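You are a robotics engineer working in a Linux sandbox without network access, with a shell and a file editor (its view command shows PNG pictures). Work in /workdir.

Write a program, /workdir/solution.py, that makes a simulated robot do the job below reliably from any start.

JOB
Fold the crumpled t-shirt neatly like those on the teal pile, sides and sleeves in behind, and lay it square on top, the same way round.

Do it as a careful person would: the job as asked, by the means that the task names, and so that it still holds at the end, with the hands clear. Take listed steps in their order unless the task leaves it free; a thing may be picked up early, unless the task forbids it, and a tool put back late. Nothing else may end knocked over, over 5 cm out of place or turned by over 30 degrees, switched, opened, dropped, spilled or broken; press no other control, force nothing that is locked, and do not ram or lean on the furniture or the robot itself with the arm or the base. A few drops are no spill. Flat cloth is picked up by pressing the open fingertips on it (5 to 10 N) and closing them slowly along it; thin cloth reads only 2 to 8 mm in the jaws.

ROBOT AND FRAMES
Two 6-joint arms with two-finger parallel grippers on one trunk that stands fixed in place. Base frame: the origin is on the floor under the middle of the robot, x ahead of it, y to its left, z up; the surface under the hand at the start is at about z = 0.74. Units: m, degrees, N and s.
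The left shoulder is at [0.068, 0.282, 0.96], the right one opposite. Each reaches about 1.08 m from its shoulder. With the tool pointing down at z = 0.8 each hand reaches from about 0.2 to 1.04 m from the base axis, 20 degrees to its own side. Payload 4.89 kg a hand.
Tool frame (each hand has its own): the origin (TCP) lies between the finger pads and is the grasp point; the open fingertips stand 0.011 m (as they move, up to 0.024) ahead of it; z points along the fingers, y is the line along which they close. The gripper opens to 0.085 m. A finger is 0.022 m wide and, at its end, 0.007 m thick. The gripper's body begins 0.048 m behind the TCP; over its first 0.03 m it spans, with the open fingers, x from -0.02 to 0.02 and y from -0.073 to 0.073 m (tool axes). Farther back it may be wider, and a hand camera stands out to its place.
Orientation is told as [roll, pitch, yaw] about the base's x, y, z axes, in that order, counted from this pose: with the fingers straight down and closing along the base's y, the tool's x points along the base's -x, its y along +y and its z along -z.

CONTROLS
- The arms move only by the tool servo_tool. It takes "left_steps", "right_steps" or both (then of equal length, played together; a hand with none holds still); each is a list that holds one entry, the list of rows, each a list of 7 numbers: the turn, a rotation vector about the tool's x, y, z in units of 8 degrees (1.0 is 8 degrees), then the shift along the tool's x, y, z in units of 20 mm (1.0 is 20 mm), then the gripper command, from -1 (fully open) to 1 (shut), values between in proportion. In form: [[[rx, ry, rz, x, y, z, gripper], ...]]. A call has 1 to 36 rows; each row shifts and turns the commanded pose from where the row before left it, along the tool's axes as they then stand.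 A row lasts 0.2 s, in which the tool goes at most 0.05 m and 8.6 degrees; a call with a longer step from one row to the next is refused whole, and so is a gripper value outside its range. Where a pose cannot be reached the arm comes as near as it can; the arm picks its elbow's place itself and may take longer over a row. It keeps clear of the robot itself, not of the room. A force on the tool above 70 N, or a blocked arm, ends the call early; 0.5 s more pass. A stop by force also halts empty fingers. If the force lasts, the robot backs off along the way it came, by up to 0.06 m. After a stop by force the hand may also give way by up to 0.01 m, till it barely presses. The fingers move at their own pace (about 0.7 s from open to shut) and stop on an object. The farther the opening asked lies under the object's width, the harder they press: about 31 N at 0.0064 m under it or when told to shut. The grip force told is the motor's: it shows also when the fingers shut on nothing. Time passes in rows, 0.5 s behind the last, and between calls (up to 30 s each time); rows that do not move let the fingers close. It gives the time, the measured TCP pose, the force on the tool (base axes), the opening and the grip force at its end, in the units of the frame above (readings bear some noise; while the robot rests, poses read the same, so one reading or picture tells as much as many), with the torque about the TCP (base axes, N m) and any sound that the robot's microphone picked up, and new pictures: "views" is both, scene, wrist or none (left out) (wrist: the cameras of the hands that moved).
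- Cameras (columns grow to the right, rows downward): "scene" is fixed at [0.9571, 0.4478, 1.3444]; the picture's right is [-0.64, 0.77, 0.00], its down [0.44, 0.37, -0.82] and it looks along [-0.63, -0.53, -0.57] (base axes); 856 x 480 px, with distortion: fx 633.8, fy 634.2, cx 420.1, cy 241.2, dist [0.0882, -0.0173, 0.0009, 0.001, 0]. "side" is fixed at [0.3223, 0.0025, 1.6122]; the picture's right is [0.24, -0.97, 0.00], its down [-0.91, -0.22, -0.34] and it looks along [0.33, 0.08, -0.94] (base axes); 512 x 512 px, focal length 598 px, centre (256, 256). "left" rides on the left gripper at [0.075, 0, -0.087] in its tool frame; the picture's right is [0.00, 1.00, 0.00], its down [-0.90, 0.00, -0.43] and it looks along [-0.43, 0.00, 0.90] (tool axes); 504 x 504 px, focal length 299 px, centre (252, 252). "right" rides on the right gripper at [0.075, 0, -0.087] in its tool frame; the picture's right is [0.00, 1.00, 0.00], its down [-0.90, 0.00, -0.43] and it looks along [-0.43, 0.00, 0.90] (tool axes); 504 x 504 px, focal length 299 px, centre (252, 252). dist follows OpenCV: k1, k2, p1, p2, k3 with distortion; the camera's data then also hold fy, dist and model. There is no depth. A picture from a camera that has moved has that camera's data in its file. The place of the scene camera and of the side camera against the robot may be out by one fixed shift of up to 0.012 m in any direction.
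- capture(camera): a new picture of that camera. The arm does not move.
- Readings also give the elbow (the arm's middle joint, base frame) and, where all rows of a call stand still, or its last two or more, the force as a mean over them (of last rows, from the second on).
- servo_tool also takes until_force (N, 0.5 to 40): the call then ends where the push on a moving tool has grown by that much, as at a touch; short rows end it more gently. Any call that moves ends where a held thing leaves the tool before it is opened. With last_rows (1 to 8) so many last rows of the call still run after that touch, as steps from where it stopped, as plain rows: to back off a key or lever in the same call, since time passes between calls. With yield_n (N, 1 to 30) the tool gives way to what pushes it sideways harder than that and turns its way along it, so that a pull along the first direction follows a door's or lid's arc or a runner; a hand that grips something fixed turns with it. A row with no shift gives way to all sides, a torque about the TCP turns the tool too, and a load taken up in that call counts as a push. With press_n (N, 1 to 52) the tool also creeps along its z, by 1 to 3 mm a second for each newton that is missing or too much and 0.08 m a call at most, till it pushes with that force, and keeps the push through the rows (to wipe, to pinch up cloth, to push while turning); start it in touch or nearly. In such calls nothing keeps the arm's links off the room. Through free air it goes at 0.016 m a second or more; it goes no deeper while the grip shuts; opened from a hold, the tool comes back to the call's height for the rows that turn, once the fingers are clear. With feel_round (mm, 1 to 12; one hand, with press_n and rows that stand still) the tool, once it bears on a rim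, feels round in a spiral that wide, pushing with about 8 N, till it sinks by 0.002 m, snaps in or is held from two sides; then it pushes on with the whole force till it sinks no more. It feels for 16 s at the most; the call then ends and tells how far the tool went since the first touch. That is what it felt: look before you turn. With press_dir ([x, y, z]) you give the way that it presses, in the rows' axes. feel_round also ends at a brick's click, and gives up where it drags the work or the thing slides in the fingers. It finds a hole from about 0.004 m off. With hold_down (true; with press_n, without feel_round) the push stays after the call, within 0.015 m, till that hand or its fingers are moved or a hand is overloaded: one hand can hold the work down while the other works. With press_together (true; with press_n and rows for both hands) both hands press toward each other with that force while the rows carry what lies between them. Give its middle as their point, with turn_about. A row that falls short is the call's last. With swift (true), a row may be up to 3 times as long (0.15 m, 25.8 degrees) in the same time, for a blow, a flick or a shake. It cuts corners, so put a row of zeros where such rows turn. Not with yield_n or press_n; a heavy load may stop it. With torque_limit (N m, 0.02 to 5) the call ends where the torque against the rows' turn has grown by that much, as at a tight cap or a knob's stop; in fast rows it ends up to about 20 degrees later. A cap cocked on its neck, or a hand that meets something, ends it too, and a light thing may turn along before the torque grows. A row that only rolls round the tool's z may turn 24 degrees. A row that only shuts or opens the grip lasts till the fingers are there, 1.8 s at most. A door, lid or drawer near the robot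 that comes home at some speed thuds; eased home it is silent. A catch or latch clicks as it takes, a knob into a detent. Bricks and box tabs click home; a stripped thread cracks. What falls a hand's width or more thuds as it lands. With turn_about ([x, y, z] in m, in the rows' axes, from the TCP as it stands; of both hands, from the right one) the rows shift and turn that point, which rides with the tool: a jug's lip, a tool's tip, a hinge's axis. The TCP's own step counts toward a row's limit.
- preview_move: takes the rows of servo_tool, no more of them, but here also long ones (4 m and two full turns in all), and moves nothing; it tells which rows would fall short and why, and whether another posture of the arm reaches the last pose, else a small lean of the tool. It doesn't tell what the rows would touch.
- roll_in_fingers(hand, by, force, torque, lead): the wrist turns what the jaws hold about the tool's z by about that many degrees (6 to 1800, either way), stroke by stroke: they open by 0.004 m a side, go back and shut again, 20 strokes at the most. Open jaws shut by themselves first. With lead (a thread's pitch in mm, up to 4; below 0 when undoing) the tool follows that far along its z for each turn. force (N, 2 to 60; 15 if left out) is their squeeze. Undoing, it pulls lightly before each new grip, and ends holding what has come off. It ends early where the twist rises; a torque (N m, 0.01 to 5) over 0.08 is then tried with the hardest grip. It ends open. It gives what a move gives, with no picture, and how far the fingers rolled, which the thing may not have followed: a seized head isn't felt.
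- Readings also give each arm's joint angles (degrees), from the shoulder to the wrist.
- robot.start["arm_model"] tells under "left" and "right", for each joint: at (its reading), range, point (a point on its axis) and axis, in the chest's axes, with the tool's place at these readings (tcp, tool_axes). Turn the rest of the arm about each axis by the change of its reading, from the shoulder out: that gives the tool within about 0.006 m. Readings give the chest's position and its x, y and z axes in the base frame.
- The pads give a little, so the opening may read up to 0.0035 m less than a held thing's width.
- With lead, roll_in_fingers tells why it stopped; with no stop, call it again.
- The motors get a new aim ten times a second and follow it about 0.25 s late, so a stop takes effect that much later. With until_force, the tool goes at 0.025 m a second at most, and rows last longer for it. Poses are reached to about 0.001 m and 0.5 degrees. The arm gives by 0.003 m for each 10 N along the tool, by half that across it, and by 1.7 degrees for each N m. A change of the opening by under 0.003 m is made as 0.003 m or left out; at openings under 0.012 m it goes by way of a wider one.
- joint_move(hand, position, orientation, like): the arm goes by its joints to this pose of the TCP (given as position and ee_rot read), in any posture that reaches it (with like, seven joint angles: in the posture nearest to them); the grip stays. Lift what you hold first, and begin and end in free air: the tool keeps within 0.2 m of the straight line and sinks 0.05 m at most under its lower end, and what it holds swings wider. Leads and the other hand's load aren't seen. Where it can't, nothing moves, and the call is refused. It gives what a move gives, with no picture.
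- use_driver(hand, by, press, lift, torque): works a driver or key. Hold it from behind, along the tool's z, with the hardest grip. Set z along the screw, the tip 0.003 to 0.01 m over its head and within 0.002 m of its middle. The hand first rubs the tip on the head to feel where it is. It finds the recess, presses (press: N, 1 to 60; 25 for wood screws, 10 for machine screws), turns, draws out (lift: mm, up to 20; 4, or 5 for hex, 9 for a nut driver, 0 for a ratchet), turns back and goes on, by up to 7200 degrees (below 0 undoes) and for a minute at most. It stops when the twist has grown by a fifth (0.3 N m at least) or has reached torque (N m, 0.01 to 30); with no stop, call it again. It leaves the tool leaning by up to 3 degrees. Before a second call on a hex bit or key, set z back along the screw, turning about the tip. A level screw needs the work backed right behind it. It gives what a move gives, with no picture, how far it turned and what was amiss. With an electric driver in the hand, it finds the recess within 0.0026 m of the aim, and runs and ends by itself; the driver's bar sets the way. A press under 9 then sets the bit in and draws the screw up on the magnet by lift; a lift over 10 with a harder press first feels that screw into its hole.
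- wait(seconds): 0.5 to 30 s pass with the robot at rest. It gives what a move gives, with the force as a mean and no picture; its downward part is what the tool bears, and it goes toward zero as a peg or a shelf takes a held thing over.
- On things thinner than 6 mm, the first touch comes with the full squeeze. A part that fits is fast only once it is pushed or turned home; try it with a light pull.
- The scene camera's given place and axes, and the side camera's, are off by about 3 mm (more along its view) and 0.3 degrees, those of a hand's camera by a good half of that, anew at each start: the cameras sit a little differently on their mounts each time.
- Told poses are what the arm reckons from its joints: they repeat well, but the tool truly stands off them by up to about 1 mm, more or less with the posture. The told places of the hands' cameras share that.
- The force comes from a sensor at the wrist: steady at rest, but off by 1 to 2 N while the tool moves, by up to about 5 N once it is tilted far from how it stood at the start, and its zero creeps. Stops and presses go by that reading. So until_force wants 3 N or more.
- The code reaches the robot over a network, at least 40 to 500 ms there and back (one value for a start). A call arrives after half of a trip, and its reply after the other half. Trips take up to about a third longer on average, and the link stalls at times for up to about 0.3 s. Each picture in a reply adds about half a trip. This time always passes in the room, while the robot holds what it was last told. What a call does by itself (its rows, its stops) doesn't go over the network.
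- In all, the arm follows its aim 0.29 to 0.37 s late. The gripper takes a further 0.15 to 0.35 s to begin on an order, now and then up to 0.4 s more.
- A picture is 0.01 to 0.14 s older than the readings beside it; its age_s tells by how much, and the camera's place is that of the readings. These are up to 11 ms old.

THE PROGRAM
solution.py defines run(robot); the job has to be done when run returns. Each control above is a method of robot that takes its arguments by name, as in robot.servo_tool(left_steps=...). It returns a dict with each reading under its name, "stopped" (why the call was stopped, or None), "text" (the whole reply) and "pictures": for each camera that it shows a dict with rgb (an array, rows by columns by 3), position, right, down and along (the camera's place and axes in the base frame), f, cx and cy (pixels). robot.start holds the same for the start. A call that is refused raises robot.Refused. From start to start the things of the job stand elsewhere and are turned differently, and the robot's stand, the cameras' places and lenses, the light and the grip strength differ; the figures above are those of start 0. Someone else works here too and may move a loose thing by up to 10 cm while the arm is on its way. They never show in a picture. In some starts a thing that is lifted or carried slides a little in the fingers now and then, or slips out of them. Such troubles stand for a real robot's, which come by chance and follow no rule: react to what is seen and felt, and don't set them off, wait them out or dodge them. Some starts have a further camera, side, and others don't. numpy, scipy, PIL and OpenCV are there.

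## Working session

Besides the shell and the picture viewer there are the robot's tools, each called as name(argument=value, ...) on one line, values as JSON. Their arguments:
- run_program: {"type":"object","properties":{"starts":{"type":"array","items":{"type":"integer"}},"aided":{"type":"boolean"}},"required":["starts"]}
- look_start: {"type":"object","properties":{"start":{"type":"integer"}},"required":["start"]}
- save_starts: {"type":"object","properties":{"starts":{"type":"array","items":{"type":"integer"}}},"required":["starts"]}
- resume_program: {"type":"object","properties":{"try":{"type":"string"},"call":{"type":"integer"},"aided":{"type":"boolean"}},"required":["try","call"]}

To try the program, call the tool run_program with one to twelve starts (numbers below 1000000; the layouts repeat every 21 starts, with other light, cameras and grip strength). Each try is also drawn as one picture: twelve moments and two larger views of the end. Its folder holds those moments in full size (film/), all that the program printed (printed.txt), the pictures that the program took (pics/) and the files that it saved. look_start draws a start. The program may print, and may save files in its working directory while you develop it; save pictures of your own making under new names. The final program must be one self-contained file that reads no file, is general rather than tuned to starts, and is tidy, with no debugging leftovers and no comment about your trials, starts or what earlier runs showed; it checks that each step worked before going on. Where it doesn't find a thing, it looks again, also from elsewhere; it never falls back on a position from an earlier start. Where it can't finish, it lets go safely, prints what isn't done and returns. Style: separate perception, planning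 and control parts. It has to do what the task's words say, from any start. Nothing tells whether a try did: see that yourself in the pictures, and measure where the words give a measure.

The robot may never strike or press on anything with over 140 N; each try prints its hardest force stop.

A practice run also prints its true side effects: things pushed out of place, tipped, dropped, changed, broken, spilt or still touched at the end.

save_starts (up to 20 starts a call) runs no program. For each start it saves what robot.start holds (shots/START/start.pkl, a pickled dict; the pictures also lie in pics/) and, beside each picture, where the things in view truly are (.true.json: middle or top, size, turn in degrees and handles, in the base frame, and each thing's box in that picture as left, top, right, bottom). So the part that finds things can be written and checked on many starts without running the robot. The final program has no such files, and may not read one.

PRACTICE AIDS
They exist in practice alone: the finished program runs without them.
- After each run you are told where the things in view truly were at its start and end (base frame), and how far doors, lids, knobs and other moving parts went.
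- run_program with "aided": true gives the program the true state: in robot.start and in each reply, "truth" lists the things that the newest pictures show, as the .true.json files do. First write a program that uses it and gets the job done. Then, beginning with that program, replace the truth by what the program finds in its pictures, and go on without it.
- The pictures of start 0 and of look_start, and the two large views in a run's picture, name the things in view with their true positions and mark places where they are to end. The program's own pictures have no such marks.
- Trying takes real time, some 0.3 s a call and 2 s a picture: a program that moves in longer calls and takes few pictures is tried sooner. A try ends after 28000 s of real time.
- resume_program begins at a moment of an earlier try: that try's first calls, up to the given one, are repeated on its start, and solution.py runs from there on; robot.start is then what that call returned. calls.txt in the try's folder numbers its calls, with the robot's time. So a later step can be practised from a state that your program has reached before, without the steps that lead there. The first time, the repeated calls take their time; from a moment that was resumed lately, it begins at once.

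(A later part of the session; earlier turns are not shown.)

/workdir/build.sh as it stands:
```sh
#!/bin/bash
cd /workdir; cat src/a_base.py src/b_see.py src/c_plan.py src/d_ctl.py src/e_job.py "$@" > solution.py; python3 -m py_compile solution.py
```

```bash
cd /workdir && cat src/e_job.py src/z_dev.py tools/r1.py
```

```text
# ------------------------------------------------------------------------------------------------
# The job
# ------------------------------------------------------------------------------------------------

LOOK_Z = 1.28
SURVEY = [((0.66, 0.36), (0.66, -0.26)), ((0.85, 0.3), (0.85, -0.1)), ((0.45, 0.2), (0.45, -0.35))]
HEAP_AREA = 0.02            # the least that the shirt covers when all of it is on the table
CORNER_TO_CORNER = 0.47     # the least length of the shirt when it is drawn out by a corner
MAX_STEPS = 24
DEEP_PINCH_GAP = 0.08
WITH_TUCKED_SIDE = 0.005    # the least that the jaws read with both the body and a tucked side in them
FOLDING_HEADINGS = (30, 45, 20)     # tried in turn


class Folding:
    def __init__(self, robot):
        self.room = Room()
        self.arms = Arms(robot, self.room)
        self.focus = None       # where the shirt is expected
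        self.turn = {}          # for each hand, its yaw less the heading of what it holds
        self.corner = 90        # the heading of the corner by which the shirt is next shaken out
        self.headings = cycle(FOLDING_HEADINGS)
        self.steps = []         # those done since the shirt was last shaken out

    # Looking

    def survey(self):
        """Find the pile, the shirt and the table's bounds."""
        for targets in SURVEY:
            self.arms.move({hand: self.room.viewpoint(hand, target, LOOK_Z)
                            for hand, target in zip(HANDS, targets)}, gap=JAWS_OPEN, look=True)
            pictures = [self.arms.picture(hand) for hand in ("right", "left")]
            self.room.pile = self.room.pile or find_pile(pictures[0]) or find_pile(pictures[1])
            if self.room.pile is None:
                continue
            shirt = max((Shirt(picture, self.room.pile) for picture in pictures), key=lambda seen: seen.area)
            if shirt.found:
                self.focus = shirt.middle
                self.room.near, self.room.far, self.room.left = find_table(pictures[1], shirt.middle)
                return
        raise StepFailed("the shirt or the pile was not found")

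    def look(self):
        """Look at the whole shirt with the left hand, and at the pile with the right."""
        if self.focus is None:
            self.survey()
        for height in (LOOK_Z, LOOK_Z + 0.06):
            left = self.room.viewpoint("left", self.focus, height)
            x, y = self.room.pile.origin
            right = self.room.viewpoint("right", (x, min(y, left[1] - 0.28)), 1.15, left)
            self.arms.move({"left": left, "right": right}, gap=JAWS_OPEN, look=True)
            self.room.pile = find_pile(self.arms.picture("right"), self.room.pile) or self.room.pile
            shirt = Shirt(self.arms.picture("left"), self.room.pile, self.room.near)
            if shirt.found:
                self.focus = (shirt.points.min(0) + shirt.points.max(0)) / 2
                if shirt.whole:
                    break
        return shirt

    def glance(self):
        """Look at the shirt with the right hand while the left holds it."""
        view = self.room.viewpoint("right", self.focus, LOOK_Z, self.arms.at("left"))
        self.arms.move({"right": view}, gap=JAWS_OPEN, look=True)
        shirt = Shirt(self.arms.picture("right"), self.room.pile)
        if not shirt.found:
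            raise StepFailed("the shirt is not in sight")
        return shirt

    # Handling

    def grasp(self, shirt, targets, gap=PINCH_GAP):
        """Pinch the shirt at a point for each hand, closing across the target frame's heading."""
        other = self.arms.at("left") if self.arms.holds("left") else None
        grips = self.room.pinching_pair(targets) if len(targets) == 2 else {
            hand: self.room.pinching(hand, target.origin, target.heading, other)[0] for hand, target in targets.items()}
        above = {hand: shifted(grips[hand], up=0.1) if hand in grips else PARKED[hand]
                 for hand in HANDS if not self.arms.holds(hand)}
        self.arms.move(above, gap=gap, look=True)
        for hand, grip in grips.items():
            close_up = TopView(self.arms.picture(hand), shirt.view.height, jaws_open=False)
            if close_up.differs_from(shirt.view, grip[:2], 0.05):
                raise StepFailed("the shirt has moved")
        self.arms.pinch(grips, gap)
        self.turn.update({hand: grips[hand][3] - targets[hand].heading for hand in grips})
        return grips

    def grasp_corner(self, shirt, hand, scores):
        """Pinch the corner with the highest score; the heading of what is held is out of the cloth."""
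        tip = shirt.tip(scores - (self.room.from_pile(shirt.points) < 0.02))
        yaw = wrapped(tip.heading - 25, 180) + 25
        self.grasp(shirt, {hand: Frame(tip.at(0.019), yaw)})
        self.turn[hand] = wrapped(self.turn[hand] + yaw - tip.heading - 180)

    def holding(self, hand, point, z, heading, lean=(0.0, 0.0)):
        """The pose that has what a hand holds at a point and at this heading."""
        return pose(point, z, heading + self.turn[hand], lean)

    def follow(self, waypoints, speed=FAST, **options):
        self.arms.move({hand: [waypoint[hand] for waypoint in waypoints] for hand in HANDS}, speed, **options)

    def trail(self):
        """Hang the shirt from the left hand and draw it out on the table."""
        lane = plan_trail(self.room)
        stations = [(-0.03, 1.34)] * 5 + [(-0.01, 1.275), (0.48, 0.83), (0.52, 0.77)]
        yaw = wrapped(lane.heading + self.turn["left"])
        here = self.arms.at("left")
        path = [shifted(here, up=max(0.0, 1.0 - here[2]))] + [pose(lane.at(ahead), z, yaw) for ahead, z in stations]
        self.follow([{"left": station, "right": PARKED["right"]} for station in path])
        self.focus = lane.at(0.14)
        return lane

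    def hang_between_corners(self):
        """Stretch the shirt between the two held corners and lay it down, moving away from the robot."""
        hem = plan_spread(self.room)

        def pair(ahead, z, span):
            middle = min(0.0, 0.25 - span / 2)
            return {hand: pose(hem.at(ahead, middle + SIDE[hand] * span / 2), z,
                               wrapped(hem.heading + SIDE[hand] * 90 + self.turn[hand])) for hand in HANDS}

        loose = min(self.arms.spacing() - 0.01, 0.43)
        raised = {hand: shifted(self.arms.at(hand), up=0.15) for hand in HANDS}
        self.follow([raised] + [pair(0.0, 1.22, loose)] * 3)
        span = self.arms.stretch(0.6) - 0.012
        run = self.room.run_ahead(hem, 0.24, 0.77, 0.34)
        stations = [(-0.03, 1.14)] * 4 + [(-0.02, 1.09), (run - 0.04, 1.125 - run), (run, 0.77)]
        self.follow([pair(ahead, z, span) for ahead, z in stations], STEADY)
        self.focus = hem.at(0.16)
        return hem

    def shake_out(self, shirt):
        """Go from corner to corner till the shirt hangs by its sleeves and lies with its hem to the robot.

        The left hand takes what should be a sleeve. Drawn out by it, the shirt has its other sleeve at
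        the right of its far end; if a hem corner is taken for that, the sleeve next lies nearest.
        """
        offsets = shirt.points - shirt.middle
        self.grasp_corner(shirt, "left", offsets @ unit(self.corner) + np.linalg.norm(offsets, axis=1))
        self.corner = 90
        lane = self.trail()
        shirt = self.glance()
        if distance(shirt.points, self.arms.at("left")[:2]).max() < CORNER_TO_CORNER:
            self.corner = lane.heading + 180
            self.arms.release(["left"])
            return
        scores = shirt.points @ unit(lane.heading - 130)
        for _ in range(2):
            self.grasp_corner(shirt, "right", scores)
            hem = self.hang_between_corners()
            self.arms.release(["right"])
            shirt = self.glance()
            if shirt.hem(hem.heading):
                self.arms.release(["left"])
                return
            scores = -hem.to_local(shirt.points)[:, 0]
        self.lay_aside()

    def spread(self, shirt):
        """Hang the shirt from its hem corners and lay it out flat, moving towards the robot.

        Where the hands can't go as far as the collar should lie, the spare length is laid in a pleat.
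        """
        hem = shirt.hem(0)
        corners = dict(zip(("right", "left"), shirt.near_corners(hem.heading)))
        self.grasp(shirt, {hand: Frame(corner, hem.heading).moved(HEM_INSET, -SIDE[hand] * 0.02)
                           for hand, corner in corners.items()})
        goal = plan_spread(self.room)

        def pair(ahead, z, span):
            return {hand: self.holding(hand, goal.at(ahead, SIDE[hand] * span / 2), z, goal.heading)
                    for hand in HANDS}

        loose = self.arms.spacing() - PINCH_GAP
        self.follow([pair(0.05, 0.86, loose), pair(0.24, HANG_Z + 0.05, loose)])
        span = self.arms.stretch(loose + 0.08) - 0.01
        run = self.room.run_ahead(goal, span / 2, HANG_Z + 0.02, LENGTH + 0.02)
        stations = [(run, HANG_Z + 0.04)] * 5 + [(run - 0.005, HANG_Z)]
        pleat = (LENGTH + 0.02 - run) / 2
        if pleat > 0.01:
            turning = HANG_Z - (run - 0.065)
            stations += [(0.06, turning), (0.06 + pleat, turning - pleat)]
        stations += [(0.05, TABLE_Z + 0.035), (HEM_INSET, TABLE_Z + 0.016)]
        down = {hand: self.room.pinching(hand, goal.at(HEM_INSET, SIDE[hand] * span / 2), goal.heading)[0]
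                for hand in HANDS}
        self.follow([pair(ahead, z, span) for ahead, z in stations] + [down], STEADY)
        self.arms.unpinch(HANDS, 1.1 * PINCH_GAP)
        self.focus = goal.at(run / 2)
        self.corner = goal.heading - 55

    def grasp_side(self, shirt, side, at_hem):
        """Pinch a side's fold line at the shoulder and at the hem; gives the frame of that line at the hem."""
        outline = shirt.outline
        top = outline.mark.moved(SHOULDER, SIDE[side] * SIDE_HOLD[side])
        foot = outline.mark.moved(outline.hem_at(at_hem) + HEM_HOLD, at_hem)
        self.grasp(shirt, {"left": top, "right": foot})
        return Frame(foot.origin, heading_of(top.origin - foot.origin)).moved(-HEM_HOLD)

    def side_line(self, frame, span, lefts, z):
        """The right hand near the hem and the left one at the shoulder, each so far left in a frame."""
        shoulder, hem = np.broadcast_to(lefts, 2)
        ahead = HEM_HOLD + np.sqrt(span ** 2 - (shoulder - hem) ** 2)
        return {"left": self.holding("left", frame.at(ahead, shoulder), TABLE_Z + z, frame.heading),
                "right": self.holding("right", frame.at(HEM_HOLD, hem), TABLE_Z + z, frame.heading)}

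    def tuck_right(self, shirt):
        """Hang the shirt from its right fold line and lay it down over the trailing side and sleeve."""
        hem_middle = (shirt.outline.hem_width("left") - shirt.outline.hem_width("right")) / 2
        line = self.grasp_side(shirt, "right", hem_middle - SIDE_FOLD_AT_HEM)
        goal = plan_folding(self.room, next(self.headings))
        raised = {hand: shifted(self.arms.at(hand), 0.02 * line.left, 0.05) for hand in HANDS}
        span = max(self.arms.spacing(), SHOULDER_HOLD - HEM_HOLD) + 0.007
        midway = Frame((line.origin + goal.origin) / 2, (line.heading + goal.heading) / 2)
        stations = [(0.1, 0.38)] + [(LAYING_START, 0.37)] * 4
        stations += [(LAYING_START, 0.335), (0.195, 0.255), (-0.045, 0.03), (0.016 - SIDE_FOLD, 0.014)]
        self.follow([raised, self.side_line(midway, span - 0.015, 0.02, 0.2)]
                    + [self.side_line(goal, span, *station) for station in stations], STEADY)
        self.arms.release(HANDS, 0.02, -0.025 * goal.left)
        self.focus = goal.at(LENGTH / 2, 0.06)

    def tuck_left(self, shirt):
        """Lift the left fold line over the body and lower it outwards over the trailing side and sleeve."""
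        line = self.grasp_side(shirt, "left", 2 * SIDE_FOLD_AT_HEM - shirt.outline.hem_width("right"))
        span = self.arms.spacing() + 0.003
        stations = [(-0.02, 0.04)] + [(-0.165, 0.168)] * 3 + [(-0.15, 0.135), (-0.03, 0.03), (0.0, 0.014)]
        self.follow([self.side_line(line, span, *station) for station in stations], STEADY)
        self.arms.release(HANDS, 0.02, 0.025 * line.left)
        self.focus = line.at(LENGTH / 2, -SIDE_FOLD)

    def draw_nearer(self, shirt):
        """Draw the shirt lengthwise by its hem, till both hands reach its middle with ease."""
        fold = shirt.outline.cross_fold()
        hem = fold.moved(CROSS_FOLD - shirt.outline.length + HEM_HOLD)
        grip = self.grasp(shirt, {"right": hem})["right"]
        way = -(plan_drawing(self.room, fold) + 0.015) * fold.ahead
        self.arms.move({"right": [shifted(grip, 0.1 * way, 0.006), shifted(grip, way, 0.004)]}, SLOW)
        self.arms.release(["right"])
        self.focus = self.focus + way / 2

    def stack(self, shirt):
        """Lift the shirt across its middle and lay it on the pile, so that the hem half goes under.

        The pinch is deep and takes the tucked sides with it, which keeps them from falling open.
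        """
        fold = shirt.outline.cross_fold()
        grips = self.grasp(shirt, cross_fold_holds(fold), DEEP_PINCH_GAP)
        if not all(self.arms.holds(hand, WITH_TUCKED_SIDE) for hand in HANDS):
            self.arms.unpinch(HANDS, DEEP_PINCH_GAP)
            raise StepFailed("a pinch missed the tucked side")
        taut = {hand: shifted(grip, SIDE[hand] * 0.003 * fold.left) for hand, grip in grips.items()}

        def over(frame, ahead, z, lean=0):
            return {hand: carried(taut[hand], fold, frame.moved(ahead), PILE_Z + z, lean) for hand in HANDS}

        peel = [over(fold, *station) for station in ((0.005, -0.01), (0.15, 0.15), (0.15, 0.25))]
        self.follow(peel + [over(self.room.pile, 0.13, 0.255)] * 3, STEADY, look=True)
        for hand in HANDS:
            seen = find_pile(self.arms.picture(hand), self.room.pile, jaws_open=False)
            if seen and distance(seen.origin, self.room.pile.origin) > 0.015:
                self.room.pile = seen
        pile = self.room.pile
        stations = [(0.13, 0.24, 0), (0.126, 0.205, 8), (-0.06, 0.04, 36), (-0.09, 0.02, 40)]
        self.follow([over(pile, *station) for station in stations], SLOW)
        self.arms.release(HANDS, 0.022, -0.03 * pile.ahead)
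        self.inspect()

    def inspect(self):
        """Look at the pile from above and judge the shirt on it."""
        view = self.room.viewpoint("right", self.room.pile.origin, 1.15, PARKED["left"])
        self.arms.move({"left": PARKED["left"], "right": view}, gap=JAWS_OPEN, look=True)
        fault = stack_fault(self.arms.picture("right"), self.room.pile)
        if fault:
            raise StepFailed(f"the shirt is on the pile, but {fault}")

    def take_off(self, _shirt):
        """Take a badly laid shirt off the pile and draw it out on the table."""
        pile = self.room.pile
        grip = self.room.pinching("left", pile.at(-0.06, 0.04), pile.heading, PARKED["right"], STACK_Z + 0.01)[0]
        self.arms.move({"left": shifted(grip, up=0.1), "right": PARKED["right"]}, gap=PINCH_GAP)
        self.arms.pinch({"left": grip}, PINCH_GAP)
        self.turn["left"] = 0
        self.lay_aside()

    def lay_aside(self):
        """Draw the shirt out by the left hand and let it go, so that a corner lies at its far end."""
        self.corner = self.trail().heading + 180
        self.arms.release(["left"])

    def put_down(self):
        """Bring what is still in the air back to the free part of the table, and let go."""
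        lifted = [hand for hand in HANDS if self.arms.holds(hand) and self.arms.at(hand)[2] > PILE_Z]
        with suppress(StepFailed):
            if "left" in lifted:
                self.arms.release(["right"])
                self.lay_aside()
            elif lifted:
                lane = plan_trail(self.room)
                self.focus = lane.at(0.1)
                self.follow([{"left": pose(lane.at(0.5), 1.05), "right": pose(lane.at(0.06), z, self.arms.yaw["right"])}
                             for z in (1.25, 1.25, 0.8)])
        self.arms.let_go()

    # Deciding

    def next_step(self, shirt):
        """The step that the shirt's state calls for."""
        if self.stack in self.steps and shirt.area < HEAP_AREA:
            return self.take_off
        if not shirt.found:
            self.focus = None
            raise StepFailed("the shirt is not in sight")
        outline = shirt.outline
        steps = []
        if outline and outline.spread_out and -30 < outline.mark.heading < 100:
            self.corner = outline.mark.heading + 55
            if outline.full_length and outline.is_tucked("right"):
                if outline.is_tucked("left"):
                    too_far = plan_drawing(self.room, outline.cross_fold()) > 0.015
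                    steps.append(self.draw_nearer if too_far else self.stack)
                elif outline.is_open("left"):
                    steps.append(self.tuck_left)
            elif outline.is_open("right"):
                steps.append(self.tuck_right)
        face_down = not outline and self.spread in self.steps
        if shirt.hem(0) and not face_down:
            steps.append(self.spread)
        return next((step for step in steps if self.steps.count(step) < 3), self.shake_out)

    def work(self):
        """Do step after step till the shirt lies folded on the pile; gives whether it does."""
        for _ in range(MAX_STEPS):
            try:
                shirt = self.look()
                step = self.next_step(shirt)
                self.steps = [] if step in (self.shake_out, self.take_off) else self.steps + [step]
                step(shirt)
                if step == self.stack:
                    return True
            except StepFailed as failure:
                print(f"A step did not work: {failure}.")
                self.put_down()
        return False


def run(robot):
    if Folding(robot).work():
        print("The t-shirt lies folded on the pile.")
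    else:
        print("Not done: the t-shirt does not lie folded on the pile.")
import time
class Spy:
    def __init__(s,robot):
        s.r=robot; s.start=robot.start; s.Refused=robot.Refused; s.n=0; s.t0=time.time(); s.truth=robot.start.get('truth')
    def __getattr__(s,name):
        def call(**k):
            r=getattr(s.r,name)(**k); s.n+=1
            import sys; f=sys._getframe(1); names=[]
            while f and f.f_code.co_name!='run': names.append(f.f_code.co_name); f=f.f_back
            tag='/'.join(n for n in names[::-1] if n not in('servo','move','follow'))
            if 'left_position' in r:
                print(f"[{s.n}] {tag} t={r['t']} real={time.time()-s.t0:.0f}",' | '.join(f"{h[0]} {np.round(r[h+'_position'],3).tolist()} {np.round(r[h+'_ee_rot']).astype(int).tolist()} F{np.linalg.norm(r[h+'_force']):.0f} g{r[h+'_finger_gap']*1000:.1f}" for h in HANDS),(r['stopped'] or '')[:90],*['REACH '+l[l.find('row'):][:200] for l in r['text'].split('\n') if 'out of reach' in l],flush=True)
            return r
        return call
def fs(f): return None if f is None else (f.origin.round(3).tolist(),round(float(f.heading),1))
def tell(job,s):
    print('SHIRT area',round(s.area,3),'whole',s.whole,'mark',fs(s.mark),'hem',fs(s.hem(0)),'corners',np.round(s.near_corners(0),3).tolist(),'pile',fs(job.room.pile),flush=True)
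    o=s.outline
    if o and len(o.aheads)>3: print('  OUTLINE collar %.3f length %.3f spread %s'%(o.collar,o.length,o.spread_out),*['| %s print %.3f hem %.3f min %.3f out %.3f tucked %s'%(h,o.edge(h)(0),o.edge(h)(-o.length),o.widths[h].min(),np.max(SIDE[h]*o.local[:,1]-o.edge(h)(o.local[:,0])),o.is_tucked(h)) for h in HANDS],flush=True)
    return s
_look=Folding.look; _next=Folding.next_step; _pf=plan_folding; _fp=find_pile; _sf=stack_fault; _run=run; _pd=plan_drawing
def look(self):
    s=_look(self); r=self.room
    if not self.steps: print('ROOM %.3f %.3f %.3f'%(r.near,r.far,r.left))
    return tell(self,s) if s.found else s
def next_step(self,s):
    step=_next(self,s); print('STEP',step.__name__,'draw %.2f'%_pd(self.room,s.outline.cross_fold()) if step==self.draw_nearer else ''); return step
Folding.look=look; Folding.next_step=next_step
LAST=[None]
def plan_folding(room,preferred):
    f=LAST[0]=_pf(room,preferred); print('PLAN',fs(f)); return f
def find_pile(p,near=None,jaws_open=True):
    f=_fp(p,near,jaws_open)
    if not jaws_open: print('HOVER',fs(f))
    return f
def stack_fault(picture,pile):
    v=TopView(picture,STACK_Z); reg=distance(GRID,pile.origin)<0.3; m=find_print(v,reg); L=pile.to_local(GRID[v.cloth&reg]); fault=_sf(picture,pile)
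    W=[L[abs(L[:,0]-a)<0.004,1] for a in (-0.1,-0.05,0,0.05,0.085)]
    print('INSPECT',fault is None,'pile',fs(pile),'print',None if m is None else ((pile.to_local(m.origin)-PILE_PRINT).round(3).tolist(),round(m.heading-pile.heading,1)),'extent',L.min(0).round(3),L.max(0).round(3),fault)
    print('WIDTHS',[(round(float(w.max()),3),round(float(w.min()),3),round(float(np.ptp(w)),3)) for w in W if len(w)])
    return None if KEEP else fault
KEEP=True; MAX_STEPS=8
def run(robot):
    _run(Spy(robot)); print('.'*1500)
```

```bash
cd /workdir && cat tools/fake.py && timeout 550 python3 tools/fake.py -v 17 2>&1 | cut -c1-260 | grep -v '^\[' | head -60
```

```text
"""kinematic stand-in with scripted shirt states: python3 tools/fake.py [layouts]"""
import sys,io,contextlib
exec(open('solution.py').read())
exec([l for l in open('tools/t8.py') if l.startswith('LAY=')][0])
FLAT=[(0,.174),(.283,.174),(.28,.215),(.365,.255),(.415,.147),(.455,.065),(.467,.05),(.455,0)]
def outline(r,l):
    P=FLAT+[(a,-b) for a,b in FLAT[::-1]]
    return np.array([(a,np.clip(b,-r,l)) for a,b in P])
class Fake:
    class Refused(Exception): pass
    def __init__(s,lay):
        x0,px,py,a,w=lay; s.room=Room(x0,x0+.76,w,Frame((px,py),a)); s.t=0; s.worst=[]
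        s.p={'left':np.array([.6,.32,1.0]),'right':np.array([.54,-.15,1.05])}; s.R={h:DOWNWARD.copy() for h in HANDS}; s.g={h:.085 for h in HANDS}; s.yaw={h:0 for h in HANDS}
        c=Frame((px+.03,py+.33),0); s.poly=c.to_table([(0,.146),(.1,.04),(.08,-.12),(-.03,-.1),(-.12,0)]); s.mark=None; s.start=s.rep([])
    def pic(s,h):
        R=s.R[h]; c=dict(position=s.p[h]+R@[.075,0,-.087],right=R[:,1],down=R@[-.9026,0,-.4305],along=R@[-.4305,0,.9026],f=299.,cx=252.,cy=252.)
        im=np.full((504,504,3),(150,110,60),np.uint8); r=s.room
        def px(P,z):
            d=np.column_stack([P,np.full(len(P),z)])-c['position']; k=np.maximum(d@c['along'],0.02)
            return np.int32(np.stack([252+299*(d@c['right'])/k,252+299*(d@c['down'])/k],1)*4)
        def dense(P): P=np.array(P); return np.vstack([np.linspace(a,b,30) for a,b in zip(P,np.roll(P,-1,0))])
        def ink(m,z):
            cv2.polylines(im,[px(m.to_table(ZIGZAG),z)],False,(220,220,210),3,cv2.LINE_AA,2); cv2.fillPoly(im,[px(m.to_table(LETTERING),z)],(200,210,200),cv2.LINE_AA,2)
        cv2.fillPoly(im,[px(dense([(r.near,r.left),(r.far,r.left),(r.far,r.left-1.26),(r.near,r.left-1.26)]),.74)],(200,195,180),8,2)
        cv2.fillPoly(im,[px(dense(s.poly),.745)],(55,120,122),8,2)
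        if s.mark: ink(s.mark,.745)
        cv2.fillPoly(im,[px(dense(r.pile.to_table([(.11,.1),(.11,-.1),(-.12,-.1),(-.12,.1)])),.779)],(55,120,122),8,2); ink(r.pile.moved(*PILE_PRINT),.779)
        c['rgb']=im; return c
    def rep(s,cams):
        d={'t':round(s.t,1),'stopped':None,'text':'','pictures':{c:s.pic(c) for c in cams}}
        for h in HANDS: d.update({h+'_position':s.p[h].round(4).tolist(),h+'_ee_rot':Rotation.from_matrix(s.R[h]@DOWNWARD).as_euler('xyz',degrees=True).round(1).tolist(),h+'_force':[0,0,0],h+'_finger_gap':max(s.g[h],.007)})
        return d
    def servo_tool(s,**k):
        H=[h for h in HANDS if h+'_steps' in k]
        n=len(k[H[0]+'_steps'][0]); assert 1<=n<=36; worst={}
        if 'until_force' in k: n=min(n,8)
        at=lambda h:pose_from_reading(s.p[h],Rotation.from_matrix(s.R[h]@DOWNWARD).as_euler('xyz',degrees=True),s.yaw[h])
        for i in range(n):
            for h in H:
                r=np.array(k[h+'_steps'][0][i]); assert np.linalg.norm(r[3:6])*.02<=0.05 and np.linalg.norm(r[:3])*8<=8.6 and abs(r[6])<=1,r
                s.p[h]=s.p[h]+s.R[h]@r[3:6]*.02; s.R[h]=s.R[h]@Rotation.from_rotvec(r[:3]*8,degrees=True).as_matrix(); s.g[h]=(1-r[6])*.0425
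                s.yaw[h]=at(h)[3]
            for h in H:
                q=at(h); worst.setdefault(h,[]).append((float(s.room.slack(h,q)),q.round(2).tolist()))
                worst.setdefault('pile',[]).append((max(float(s.room.from_pile(q[:2]))-.015,q[2]-PILE_Z),q.round(2).tolist()))
            worst.setdefault('arms',[]).append((float(Posture('left',at('left')).clearance(Posture('right',at('right')))),at('left').round(2).tolist()+at('right').round(2).tolist()))
        for h,w in worst.items():
            if min(w)[0]<0.0: print('LOW',h,round(min(w)[0],3),min(w)[1])
        s.t+=0.2*n+.7
        return s.rep(H if k.get('views') else [])
def after(name,fn):
    old=getattr(Folding,name)
    def new(self,*a,**k):
        r=old(self,*a,**k); fn(self); return r
    new.__name__=name; setattr(Folding,name,new)
def lay(f,r,l,mark=True): W.poly=f.to_table(outline(r,l)); W.mark=f.moved(HEM_TO_PRINT,.004) if mark else None
def cone(j): W.poly=plan_trail(j.room).to_table([(.54,0),(.2,.1),(.02,0.03),(.1,-.02),(.04,-.1),(.3,-.08)])
after('trail',cone)
after('hang_between_corners',lambda j:lay(plan_spread(j.room).moved(0.02),1,1,False))
def spr(j):
    f=plan_spread(j.room); cut=0.487-j.room.run_ahead(f,.15,HANG_Z+.02,.487); lay(f.moved(-cut),1,1); L=f.to_local(W.poly); L[:,0]=np.maximum(L[:,0],0); W.poly=f.to_table(L)
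after('spread',spr)
after('tuck_right',lambda j:lay(Frame(LAST[0].origin,LAST[0].heading+3),.099,1))
after('tuck_left',lambda j:lay(Frame(LAST[0].at(0,.012),LAST[0].heading+2),.099,.099))
_dn=Folding.draw_nearer
def draw_nearer(self,shirt):
    f=shirt.outline.cross_fold(); d=(plan_drawing(self.room,f)+.015)*f.ahead; _dn(self,shirt); W.poly=W.poly-d; W.poly[:,0]=np.maximum(W.poly[:,0],W.room.near-0.003); W.mark=Frame(W.mark.origin-d,W.mark.heading)
Folding.draw_nearer=draw_nearer
verbose='-v' in sys.argv
for k in [int(a) for a in sys.argv[1:] if a!='-v'] or LAY:
    W=Fake(LAY[k]); out=io.StringIO()
    try:
        with contextlib.redirect_stdout(out): run(W)
    finally:
        L=out.getvalue().split('\n'); print('== layout',k,'t',round(W.t))
        for i,l in enumerate(L):
            if verbose: print(l[:190])
            elif l.startswith('LOW'): print(l,'@',next(m for m in L[i:]+['[ ?'] if m[:1]=='[').split()[1])
            elif 'did not work' in l or 'draw ' in l or 'PLAN' in l or 'Not done' in l: print(l)
== layout 17 t 224
ROOM 0.528 1.290 0.932
SHIRT area 0.035 whole True mark None hem None corners [[0.616, 0.374], [0.7, 0.49]] pile ([0.701, 0.05], -3.0)
STEP shake_out 
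ROOM 0.528 1.290 0.932
SHIRT area 0.166 whole True mark None hem ([0.61, 0.456], -10.0) corners [[0.58, 0.286], [0.638, 0.624]] pile ([0.701, 0.05], -3.0)
STEP spread 
SHIRT area 0.107 whole True mark ([0.77, 0.43], -10.0) hem ([0.591, 0.458], -9.7) corners [[0.562, 0.288], [0.62, 0.628]] pile ([0.701, 0.05], -3.0)
  OUTLINE collar 0.112 length 0.184 spread True | left print 0.234 hem 0.161 min 0.174 out 0.017 tucked False | right print 0.229 hem 0.157 min 0.171 out 0.020 tucked False
STEP tuck_right 
PLAN ([0.598, 0.29], 25.0)
SHIRT area 0.128 whole True mark ([0.91, 0.46], 27.5) hem None corners [[0.642, 0.208], [0.522, 0.444]] pile ([0.701, 0.05], -3.0)
  OUTLINE collar 0.110 length 0.355 spread True | left print 0.221 hem 0.150 min 0.170 out 0.030 tucked False | right print 0.099 hem 0.101 min 0.098 out 0.001 tucked True
STEP tuck_left 
SHIRT area 0.089 whole True mark ([0.908, 0.464], 27.0) hem None corners [[0.636, 0.218], [0.552, 0.39]] pile ([0.699, 0.05], -3.5)
  OUTLINE collar 0.111 length 0.354 spread True | left print 0.100 hem 0.100 min 0.099 out 0.001 tucked True | right print 0.097 hem 0.097 min 0.096 out 0.001 tucked True
STEP draw_nearer draw 0.17
SHIRT area 0.066 whole True mark ([0.742, 0.382], 27.5) hem None corners [[0.53, 0.134], [0.538, 0.318]] pile ([0.701, 0.05], -3.0)
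  OUTLINE collar 0.111 length 0.249 spread True | left print 0.098 hem 0.075 min 0.077 out 0.006 tucked True | right print 0.100 hem 0.104 min 0.099 out 0.016 tucked False
STEP shake_out 
ROOM 0.528 1.290 0.932
SHIRT area 0.166 whole True mark None hem ([0.611, 0.455], -9.7) corners [[0.582, 0.286], [0.638, 0.622]] pile ([0.701, 0.05], -3.0)
STEP spread 
SHIRT area 0.107 whole True mark ([0.77, 0.432], -10.0) hem ([0.591, 0.458], -9.7) corners [[0.562, 0.288], [0.62, 0.628]] pile ([0.699, 0.05], -3.5)
  OUTLINE collar 0.113 length 0.184 spread True | left print 0.230 hem 0.158 min 0.172 out 0.019 tucked False | right print 0.231 hem 0.159 min 0.173 out 0.019 tucked False
STEP tuck_right 
PLAN ([0.598, 0.29], 25.0)
Not done: the t-shirt does not lie folded on the pile.
..............................................................................................................................................................................................
```

```bash
cd /workdir && python3 - <<'E'
import re
s=open('tools/fake.py').read()
s=s.replace("W.poly=W.poly-d; W.poly[:,0]","W.poly=np.vstack([np.linspace(a,b,40) for a,b in zip(W.poly,np.roll(W.poly,-1,0))])-d; W.poly[:,0]")
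open('tools/fake.py','w').write(s)
E
timeout 550 python3 tools/fake.py -v 17 6 8 1 2>&1 | cut -c1-260 | grep -v '^\[' | grep -A3 -E "== layout|draw_nearer|LOW" | head -80
```

```text
== layout 17 t 154
ROOM 0.528 1.290 0.932
SHIRT area 0.035 whole True mark None hem None corners [[0.616, 0.374], [0.7, 0.49]] pile ([0.701, 0.05], -3.0)
STEP shake_out 
--
STEP draw_nearer draw 0.17
SHIRT area 0.068 whole True mark ([0.742, 0.382], 27.5) hem None corners [[0.53, 0.16], [0.53, 0.378]] pile ([0.701, 0.05], -3.0)
  OUTLINE collar 0.111 length 0.249 spread True | left print 0.098 hem 0.100 min 0.097 out 0.000 tucked True | right print 0.100 hem 0.098 min 0.098 out 0.000 tucked True
STEP stack 
--
== layout 6 t 153
ROOM 0.478 1.244 0.972
SHIRT area 0.035 whole True mark None hem None corners [[0.716, 0.404], [0.78, 0.496]] pile ([0.8, 0.08], 18.0)
STEP shake_out 
--
STEP draw_nearer draw 0.13
SHIRT area 0.081 whole True mark ([0.726, 0.38], 37.0) hem None corners [[0.498, 0.092], [0.48, 0.312]] pile ([0.8, 0.08], 18.0)
  OUTLINE collar 0.111 length 0.322 spread True | left print 0.099 hem 0.099 min 0.098 out 0.000 tucked True | right print 0.099 hem 0.100 min 0.099 out 0.001 tucked True
STEP stack 
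--
== layout 8 t 152
ROOM 0.578 1.344 0.802
SHIRT area 0.035 whole True mark None hem None corners [[0.786, 0.254], [0.87, 0.37]] pile ([0.87, -0.071], -7.0)
STEP shake_out 
--
STEP draw_nearer draw 0.14
SHIRT area 0.08 whole True mark ([0.818, 0.272], 37.0) hem None corners [[0.594, -0.02], [0.58, 0.21]] pile ([0.87, -0.071], -7.0)
  OUTLINE collar 0.111 length 0.312 spread True | left print 0.099 hem 0.099 min 0.099 out 0.000 tucked True | right print 0.099 hem 0.099 min 0.098 out 0.000 tucked True
STEP stack 
--
== layout 1 t 152
ROOM 0.528 1.290 0.802
SHIRT area 0.035 whole True mark None hem None corners [[0.64, 0.24], [0.708, 0.346]] pile ([0.721, -0.08], -2.0)
STEP shake_out 
--
STEP draw_nearer draw 0.08
SHIRT area 0.085 whole True mark ([0.822, 0.292], 27.0) hem None corners [[0.55, 0.046], [0.53, 0.248]] pile ([0.721, -0.08], -2.0)
  OUTLINE collar 0.111 length 0.337 spread True | left print 0.099 hem 0.099 min 0.098 out 0.001 tucked True | right print 0.099 hem 0.099 min 0.099 out 0.001 tucked True
STEP stack 
```

```bash
cd /workdir && ./build.sh src/z_dev.py tools/r1.py && cp -r src src_v4
```

```text
(no output)
```

run_program(starts=[17,6,8,13,2,20])

```text
start 17: the program ran to its end; ended at 332 s after 77 calls; force stops 0; side effects: none; picture: runs/026_start17/film.png
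truly, at the start (base frame, m): teal t-shirt middle [0.829, 0.39, 0.766], its own corners (two of the hem, then the upper outer ends) [[0.78, 0.356, 0.746], [0.796, 0.408, 0.742], [0.846, 0.359, 0.741], [0.798, 0.533, 0.747]], the middle of its top edge [0.861, 0.436, 0.742], 20% lying open; folded teal t-shirt middle [0.697, 0.049, 0.771], turned -93.0 degrees; folded teal t-shirt middle [0.706, 0.049, 0.75], turned -96.0 degrees
truly, at the end (base frame, m): teal t-shirt middle [0.656, 0.343, 0.731], its own corners (two of the hem, then the upper outer ends) [[0.55, 0.29, 0.598], [0.54, 0.198, 0.644], [0.743, 0.407, 0.745], [0.748, 0.411, 0.746]], the middle of its top edge [0.833, 0.441, 0.743], 43% lying open; folded teal t-shirt middle [0.697, 0.049, 0.771], turned -93.0 degrees; folded teal t-shirt middle [0.706, 0.049, 0.75], turned -96.0 degrees
 [[0.634, 0.22], [0.552, 0.402]] pile ([0.697, 0.048], -4.0)
  OUTLINE collar 0.107 length 0.366 spread True | left print 0.105 hem 0.107 min 0.103 out 0.003 tucked True | right print 0.110 hem 0.104 min 0.103 out 0.001 tucked True
STEP draw_nearer draw 0.18
[73] work/draw_nearer/grasp t=321.0 real=1835 l [0.48, 0.361, 1.124] [0, 0, 0] F1 g40.5 | r [0.608, 0.317, 0.87] [0, -8, 25] F1 g39.5 
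[74] work/draw_nearer/grasp/pinch t=322.9 real=1838 l [0.48, 0.36, 1.125] [0, 0, 0] F1 g40.5 | r [0.609, 0.316, 0.77] [0, -8, 24] F1 g39.5 
[75] work/draw_nearer/grasp/pinch/press t=326.2 real=1855 l [0.48, 0.36, 1.125] [0, 0, 0] F1 g40.5 | r [0.609, 0.316, 0.768] [0, -8, 24] F6 g3.5 
[76] work/draw_nearer t=329.0 real=1879 l [0.48, 0.36, 1.124] [0, 0, 0] F1 g40.5 | r [0.431, 0.235, 0.771] [0, -8, 24] F1 g3.2 
[77] work/draw_nearer/release t=332.0 real=1899 l [0.48, 0.36, 1.124] [0, 0, 0] F0 g40.5 | r [0.43, 0.235, 0.841] [0, -8, 24] F0 g35.2 
Not done: the t-shirt does not lie folded on the pile.
............................................................................................................................................................................................................................................................................................................................................................................................................................................................................................................................................................................................................................................................................................................................................................................................................................................................................................................................................................................................................................................................................................................................................................................................................................................................................................................................................................................................................................................................................................................................................................

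start 6: the program ran to its end; ended at 213 s after 53 calls; force stops 0; side effects: none; picture: runs/026_start6/film.png
truly, at the start (base frame, m): teal t-shirt middle [0.777, 0.442, 0.766], its own corners (two of the hem, then the upper outer ends) [[0.726, 0.412, 0.746], [0.746, 0.462, 0.742], [0.791, 0.41, 0.741], [0.758, 0.587, 0.747]], the middle of its top edge [0.813, 0.485, 0.742], 20% lying open; folded teal t-shirt middle [0.799, 0.083, 0.771], turned -72.0 degrees
truly, at the end (base frame, m): teal t-shirt middle [0.793, 0.08, 0.794], its own corners (two of the hem, then the upper outer ends) [[0.888, 0.159, 0.786], [0.915, 0.06, 0.79], [0.842, 0.096, 0.793], [0.843, 0.067, 0.8]], the middle of its top edge [0.899, 0.126, 0.785], 29% lying open; folded teal t-shirt middle [0.799, 0.083, 0.771], turned -72.0 degrees; folded teal t-shirt middle [0.808, 0.096, 0.75], turned -75.0 degrees
 F1 g80.0 
[49] work/stack/grasp/pinch/press t=195.5 real=1221 l [0.595, 0.337, 0.769] [0, 0, -53] F6 g8.4 | r [0.668, 0.243, 0.768] [0, 0, 127] F6 g7.6 
[50] work/stack t=201.0 real=1281 l [0.901, 0.184, 1.056] [10, -6, -73] F1 g8.0 | r [0.929, 0.055, 1.054] [-36, -6, 110] F2 g7.2 
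HOVER ([0.8, 0.086], 18.0)
HOVER None
[51] work/stack t=205.4 real=1325 l [0.68, 0.11, 0.82] [40, 0, -73] F3 g8.0 | r [0.716, -0.008, 0.821] [-40, 0, 107] F2 g7.2 
[52] work/stack/release t=208.2 real=1341 l [0.651, 0.101, 0.89] [40, 0, -73] F3 g22.0 | r [0.688, -0.017, 0.891] [-40, -1, 107] F2 g22.4 
[53] work/stack/inspect t=213.0 real=1345 l [0.479, 0.36, 1.124] [0, 0, 0] F1 g85.2 | r [0.707, 0.05, 1.175] [2, -7, 0] F1 g85.2 
INSPECT True pile ([0.8, 0.082], 17.5) print ([0.009, 0.001], np.float64(2.0)) extent [-0.124 -0.115] [0.106 0.116] None
WIDTHS [(0.097, -0.094, 0.191), (0.1, -0.103, 0.203), (0.108, -0.11, 0.219), (0.114, -0.114, 0.228), (0.114, -0.11, 0.225)]
The t-shirt lies folded on the pile.
............................................................................................................................................................................................................................................................................................................................................................................................................................................................................................................................................................................................................................................................................................................................................................................................................................................................................................................................................................................................................................................................................................................................................................................................................................................................................................................................................................................................................................................................................................................................................................

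start 8: the program ran to its end; ended at 213 s after 53 calls; force stops 0; side effects: none; picture: runs/026_start8/film.png
truly, at the start (base frame, m): teal t-shirt middle [0.869, 0.24, 0.766], its own corners (two of the hem, then the upper outer ends) [[0.827, 0.196, 0.746], [0.833, 0.25, 0.742], [0.891, 0.213, 0.741], [0.808, 0.373, 0.747]], the middle of its top edge [0.89, 0.291, 0.742], 20% lying open; folded teal t-shirt middle [0.867, -0.072, 0.771], turned -97.0 degrees
truly, at the end (base frame, m): teal t-shirt middle [0.859, -0.067, 0.797], its own corners (two of the hem, then the upper outer ends) [[0.961, -0.046, 0.79], [0.955, -0.147, 0.79], [0.897, -0.05, 0.798], [0.905, -0.114, 0.811]], the middle of its top edge [0.973, -0.082, 0.783], 27% lying open; folded teal t-shirt middle [0.867, -0.072, 0.771], turned -97.0 degrees; folded teal t-shirt middle [0.876, -0.075, 0.75], turned -100.0 degrees
110] F0 g80.5 
[49] work/stack/grasp/pinch/press t=194.8 real=1178 l [0.737, 0.258, 0.769] [0, 0, -70] F6 g8.7 | r [0.778, 0.142, 0.769] [0, -8, 110] F7 g7.6 
[50] work/stack t=200.9 real=1246 l [0.984, -0.017, 1.048] [46, -13, -103] F5 g8.0 | r [0.976, -0.153, 1.054] [-22, -17, 86] F2 g6.9 
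HOVER None
HOVER None
[51] work/stack t=205.8 real=1301 l [0.768, 0.008, 0.82] [40, 0, -98] F3 g8.0 | r [0.751, -0.121, 0.82] [-40, -6, 88] F1 g6.9 
[52] work/stack/release t=208.5 real=1320 l [0.739, 0.012, 0.889] [40, 0, -98] F3 g22.1 | r [0.721, -0.117, 0.89] [-40, -6, 88] F1 g21.6 
[53] work/stack/inspect t=212.6 real=1325 l [0.479, 0.36, 1.125] [0, 0, 0] F1 g84.9 | r [0.772, -0.07, 1.175] [0, -7, 0] F1 g85.1 
INSPECT True pile ([0.864, -0.069], -7.5) print ([0.006, -0.003], np.float64(1.0)) extent [-0.125 -0.103] [0.107 0.108] None
WIDTHS [(0.093, -0.093, 0.186), (0.098, -0.096, 0.193), (0.102, -0.1, 0.202), (0.106, -0.102, 0.208), (0.107, -0.101, 0.209)]
The t-shirt lies folded on the pile.
............................................................................................................................................................................................................................................................................................................................................................................................................................................................................................................................................................................................................................................................................................................................................................................................................................................................................................................................................................................................................................................................................................................................................................................................................................................................................................................................................................................................................................................................................................................................................................

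start 13: the program ran to its end; ended at 205 s after 53 calls; force stops 0; side effects: none; picture: runs/026_start13/film.png
truly, at the start (base frame, m): teal t-shirt middle [0.738, 0.331, 0.766], its own corners (two of the hem, then the upper outer ends) [[0.697, 0.288, 0.746], [0.703, 0.341, 0.742], [0.761, 0.304, 0.741], [0.678, 0.464, 0.747]], the middle of its top edge [0.76, 0.382, 0.742], 20% lying open; folded teal t-shirt middle [0.653, 0.011, 0.771], turned -104.0 degrees; folded teal t-shirt middle [0.663, 0.009, 0.75], turned -107.0 degrees
truly, at the end (base frame, m): teal t-shirt middle [0.655, 0.007, 0.794], its own corners (two of the hem, then the upper outer ends) [[0.775, 0.028, 0.788], [0.744, -0.078, 0.786], [0.705, 0.012, 0.795], [0.697, -0.035, 0.796]], the middle of its top edge [0.769, -0.017, 0.782], 28% lying open; folded teal t-shirt middle [0.653, 0.011, 0.771], turned -104.0 degrees; folded teal t-shirt middle [0.663, 0.009, 0.75], turned -107.0 degrees
 [0, 0, 119] F1 g80.4 
[49] work/stack/grasp/pinch/press t=187.6 real=1185 l [0.611, 0.355, 0.769] [0, 0, -61] F7 g7.6 | r [0.669, 0.252, 0.769] [0, 0, 119] F7 g8.0 
[50] work/stack t=193.8 real=1250 l [0.801, 0.034, 1.056] [0, 0, -104] F0 g7.6 | r [0.769, -0.087, 1.057] [0, 0, 76] F0 g6.8 
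HOVER None
HOVER None
[51] work/stack t=198.5 real=1305 l [0.571, 0.094, 0.821] [40, 0, -104] F1 g7.6 | r [0.539, -0.028, 0.821] [-40, 0, 75] F1 g6.8 
[52] work/stack/release t=201.0 real=1325 l [0.542, 0.101, 0.89] [40, 0, -104] F1 g22.4 | r [0.509, -0.021, 0.89] [-40, 0, 75] F1 g22.0 
[53] work/stack/inspect t=205.0 real=1328 l [0.48, 0.36, 1.126] [0, 0, 0] F1 g85.2 | r [0.669, 0.005, 1.175] [0, 3, 0] F0 g85.2 
INSPECT True pile ([0.658, 0.006], -14.5) print ([0.02, -0.005], np.float64(-1.0)) extent [-0.114 -0.116] [0.122 0.108] None
WIDTHS [(0.091, -0.095, 0.186), (0.093, -0.099, 0.193), (0.098, -0.106, 0.203), (0.104, -0.112, 0.216), (0.107, -0.116, 0.223)]
The t-shirt lies folded on the pile.
............................................................................................................................................................................................................................................................................................................................................................................................................................................................................................................................................................................................................................................................................................................................................................................................................................................................................................................................................................................................................................................................................................................................................................................................................................................................................................................................................................................................................................................................................................................................................................

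start 2: the program ran to its end; ended at 477 s after 117 calls; force stops 0; side effects: none; picture: runs/026_start2/film.png
truly, at the start (base frame, m): teal t-shirt middle [0.518, 0.02, 0.766], its own corners (two of the hem, then the upper outer ends) [[0.463, -0.004, 0.746], [0.489, 0.044, 0.742], [0.528, -0.013, 0.741], [0.515, 0.166, 0.747]], the middle of its top edge [0.557, 0.059, 0.742], 21% lying open; folded teal t-shirt middle [0.505, -0.364, 0.771], turned -70.0 degrees; folded teal t-shirt middle [0.514, -0.353, 0.75], turned -72.0 degrees
truly, at the end (base frame, m): teal t-shirt middle [0.64, 0.078, 0.754], its own corners (two of the hem, then the upper outer ends) [[0.71, 0.022, 0.756], [0.87, 0.283, 0.753], [0.582, 0.047, 0.745], [0.534, -0.111, 0.749]], the middle of its top edge [0.468, 0.002, 0.758], 39% lying open; folded teal t-shirt middle [0.505, -0.364, 0.771], turned -70.0 degrees; folded teal t-shirt middle [0.514, -0.353, 0.75], turned -72.0 degrees
n row 15 (right hand): the force on the tool changed by as much as was asked; the
[112] work/shake_out/hang_between_corners t=454.6 real=2610 l [0.731, 0.269, 0.794] [0, 0, -90] F2 g2.8 | r [0.731, -0.107, 0.794] [0, 0, 90] F1 g3.6 
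[113] work/shake_out/release t=457.2 real=2628 l [0.732, 0.269, 0.794] [0, 0, -90] F1 g2.8 | r [0.731, -0.107, 0.864] [0, 0, 90] F1 g35.6 
[114] work/shake_out/glance t=460.7 real=2651 l [0.732, 0.269, 0.794] [0, 0, -90] F2 g2.8 | r [0.522, 0.047, 1.306] [2, 1, 0] F1 g85.2 
[115] work/shake_out/lay_aside/trail t=470.9 real=2703 l [0.641, 0.08, 1.076] [0, 0, -140] F1 g2.8 | r [0.479, -0.36, 1.125] [0, 0, 0] F1 g85.2 
[116] work/shake_out/lay_aside/trail t=473.6 real=2718 l [0.86, 0.264, 0.794] [0, 0, -140] F2 g2.8 | r [0.48, -0.36, 1.125] [0, 0, 0] F1 g85.2 
[117] work/shake_out/lay_aside/release t=476.5 real=2725 l [0.86, 0.264, 0.864] [0, 0, -140] F3 g34.8 | r [0.48, -0.36, 1.125] [0, 0, 0] F1 g85.2 
Not done: the t-shirt does not lie folded on the pile.
............................................................................................................................................................................................................................................................................................................................................................................................................................................................................................................................................................................................................................................................................................................................................................................................................................................................................................................................................................................................................................................................................................................................................................................................................................................................................................................................................................................................................................................................................................................................................................

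start 20: the program ran to its end; ended at 202 s after 47 calls; force stops 0; side effects: none; picture: runs/026_start20/film.png
truly, at the start (base frame, m): teal t-shirt middle [0.646, 0.297, 0.766], its own corners (two of the hem, then the upper outer ends) [[0.587, 0.296, 0.746], [0.629, 0.33, 0.742], [0.643, 0.262, 0.741], [0.699, 0.433, 0.747]], the middle of its top edge [0.698, 0.318, 0.742], 20% lying open; folded teal t-shirt middle [0.601, -0.128, 0.771], turned -95.0 degrees; folded teal t-shirt middle [0.61, -0.13, 0.75], turned -98.0 degrees
truly, at the end (base frame, m): teal t-shirt middle [0.6, -0.129, 0.796], its own corners (two of the hem, then the upper outer ends) [[0.714, -0.079, 0.786], [0.694, -0.238, 0.792], [0.643, -0.115, 0.791], [0.656, -0.164, 0.804]], the middle of its top edge [0.719, -0.146, 0.782], 29% lying open; folded teal t-shirt middle [0.601, -0.128, 0.771], turned -95.0 degrees; folded teal t-shirt middle [0.61, -0.13, 0.75], turned -98.0 degrees
0 
[43] work/stack/grasp/pinch/press t=184.4 real=1214 l [0.677, 0.28, 0.77] [0, 0, -58] F5 g7.2 | r [0.74, 0.178, 0.768] [0, 0, 122] F6 g7.2 
[44] work/stack t=190.9 real=1277 l [0.735, -0.076, 1.058] [5, -3, -96] F1 g6.7 | r [0.726, -0.203, 1.06] [0, 0, 84] F1 g6.7 
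HOVER ([0.603, -0.127], -5.5)
HOVER None
[45] work/stack t=195.4 real=1320 l [0.504, -0.055, 0.819] [40, 0, -96] F2 g6.7 | r [0.492, -0.182, 0.82] [-40, 0, 85] F1 g6.5 
[46] work/stack/release t=197.9 real=1337 l [0.475, -0.052, 0.888] [40, 0, -96] F2 g21.6 | r [0.462, -0.179, 0.889] [-40, 0, 85] F2 g21.6 
[47] work/stack/inspect t=201.6 real=1340 l [0.479, 0.36, 1.126] [0, 0, 0] F0 g85.2 | r [0.678, -0.129, 1.175] [0, 10, 0] F1 g85.2 
INSPECT True pile ([0.603, -0.129], -5.5) print ([0.013, -0.005], np.float64(-3.5)) extent [-0.117 -0.114] [0.124 0.109] None
WIDTHS [(0.098, -0.094, 0.191), (0.101, -0.103, 0.203), (0.103, -0.109, 0.213), (0.106, -0.113, 0.22), (0.108, -0.111, 0.219)]
The t-shirt lies folded on the pile.
............................................................................................................................................................................................................................................................................................................................................................................................................................................................................................................................................................................................................................................................................................................................................................................................................................................................................................................................................................................................................................................................................................................................................................................................................................................................................................................................................................................................................................................................................................................................................................
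```

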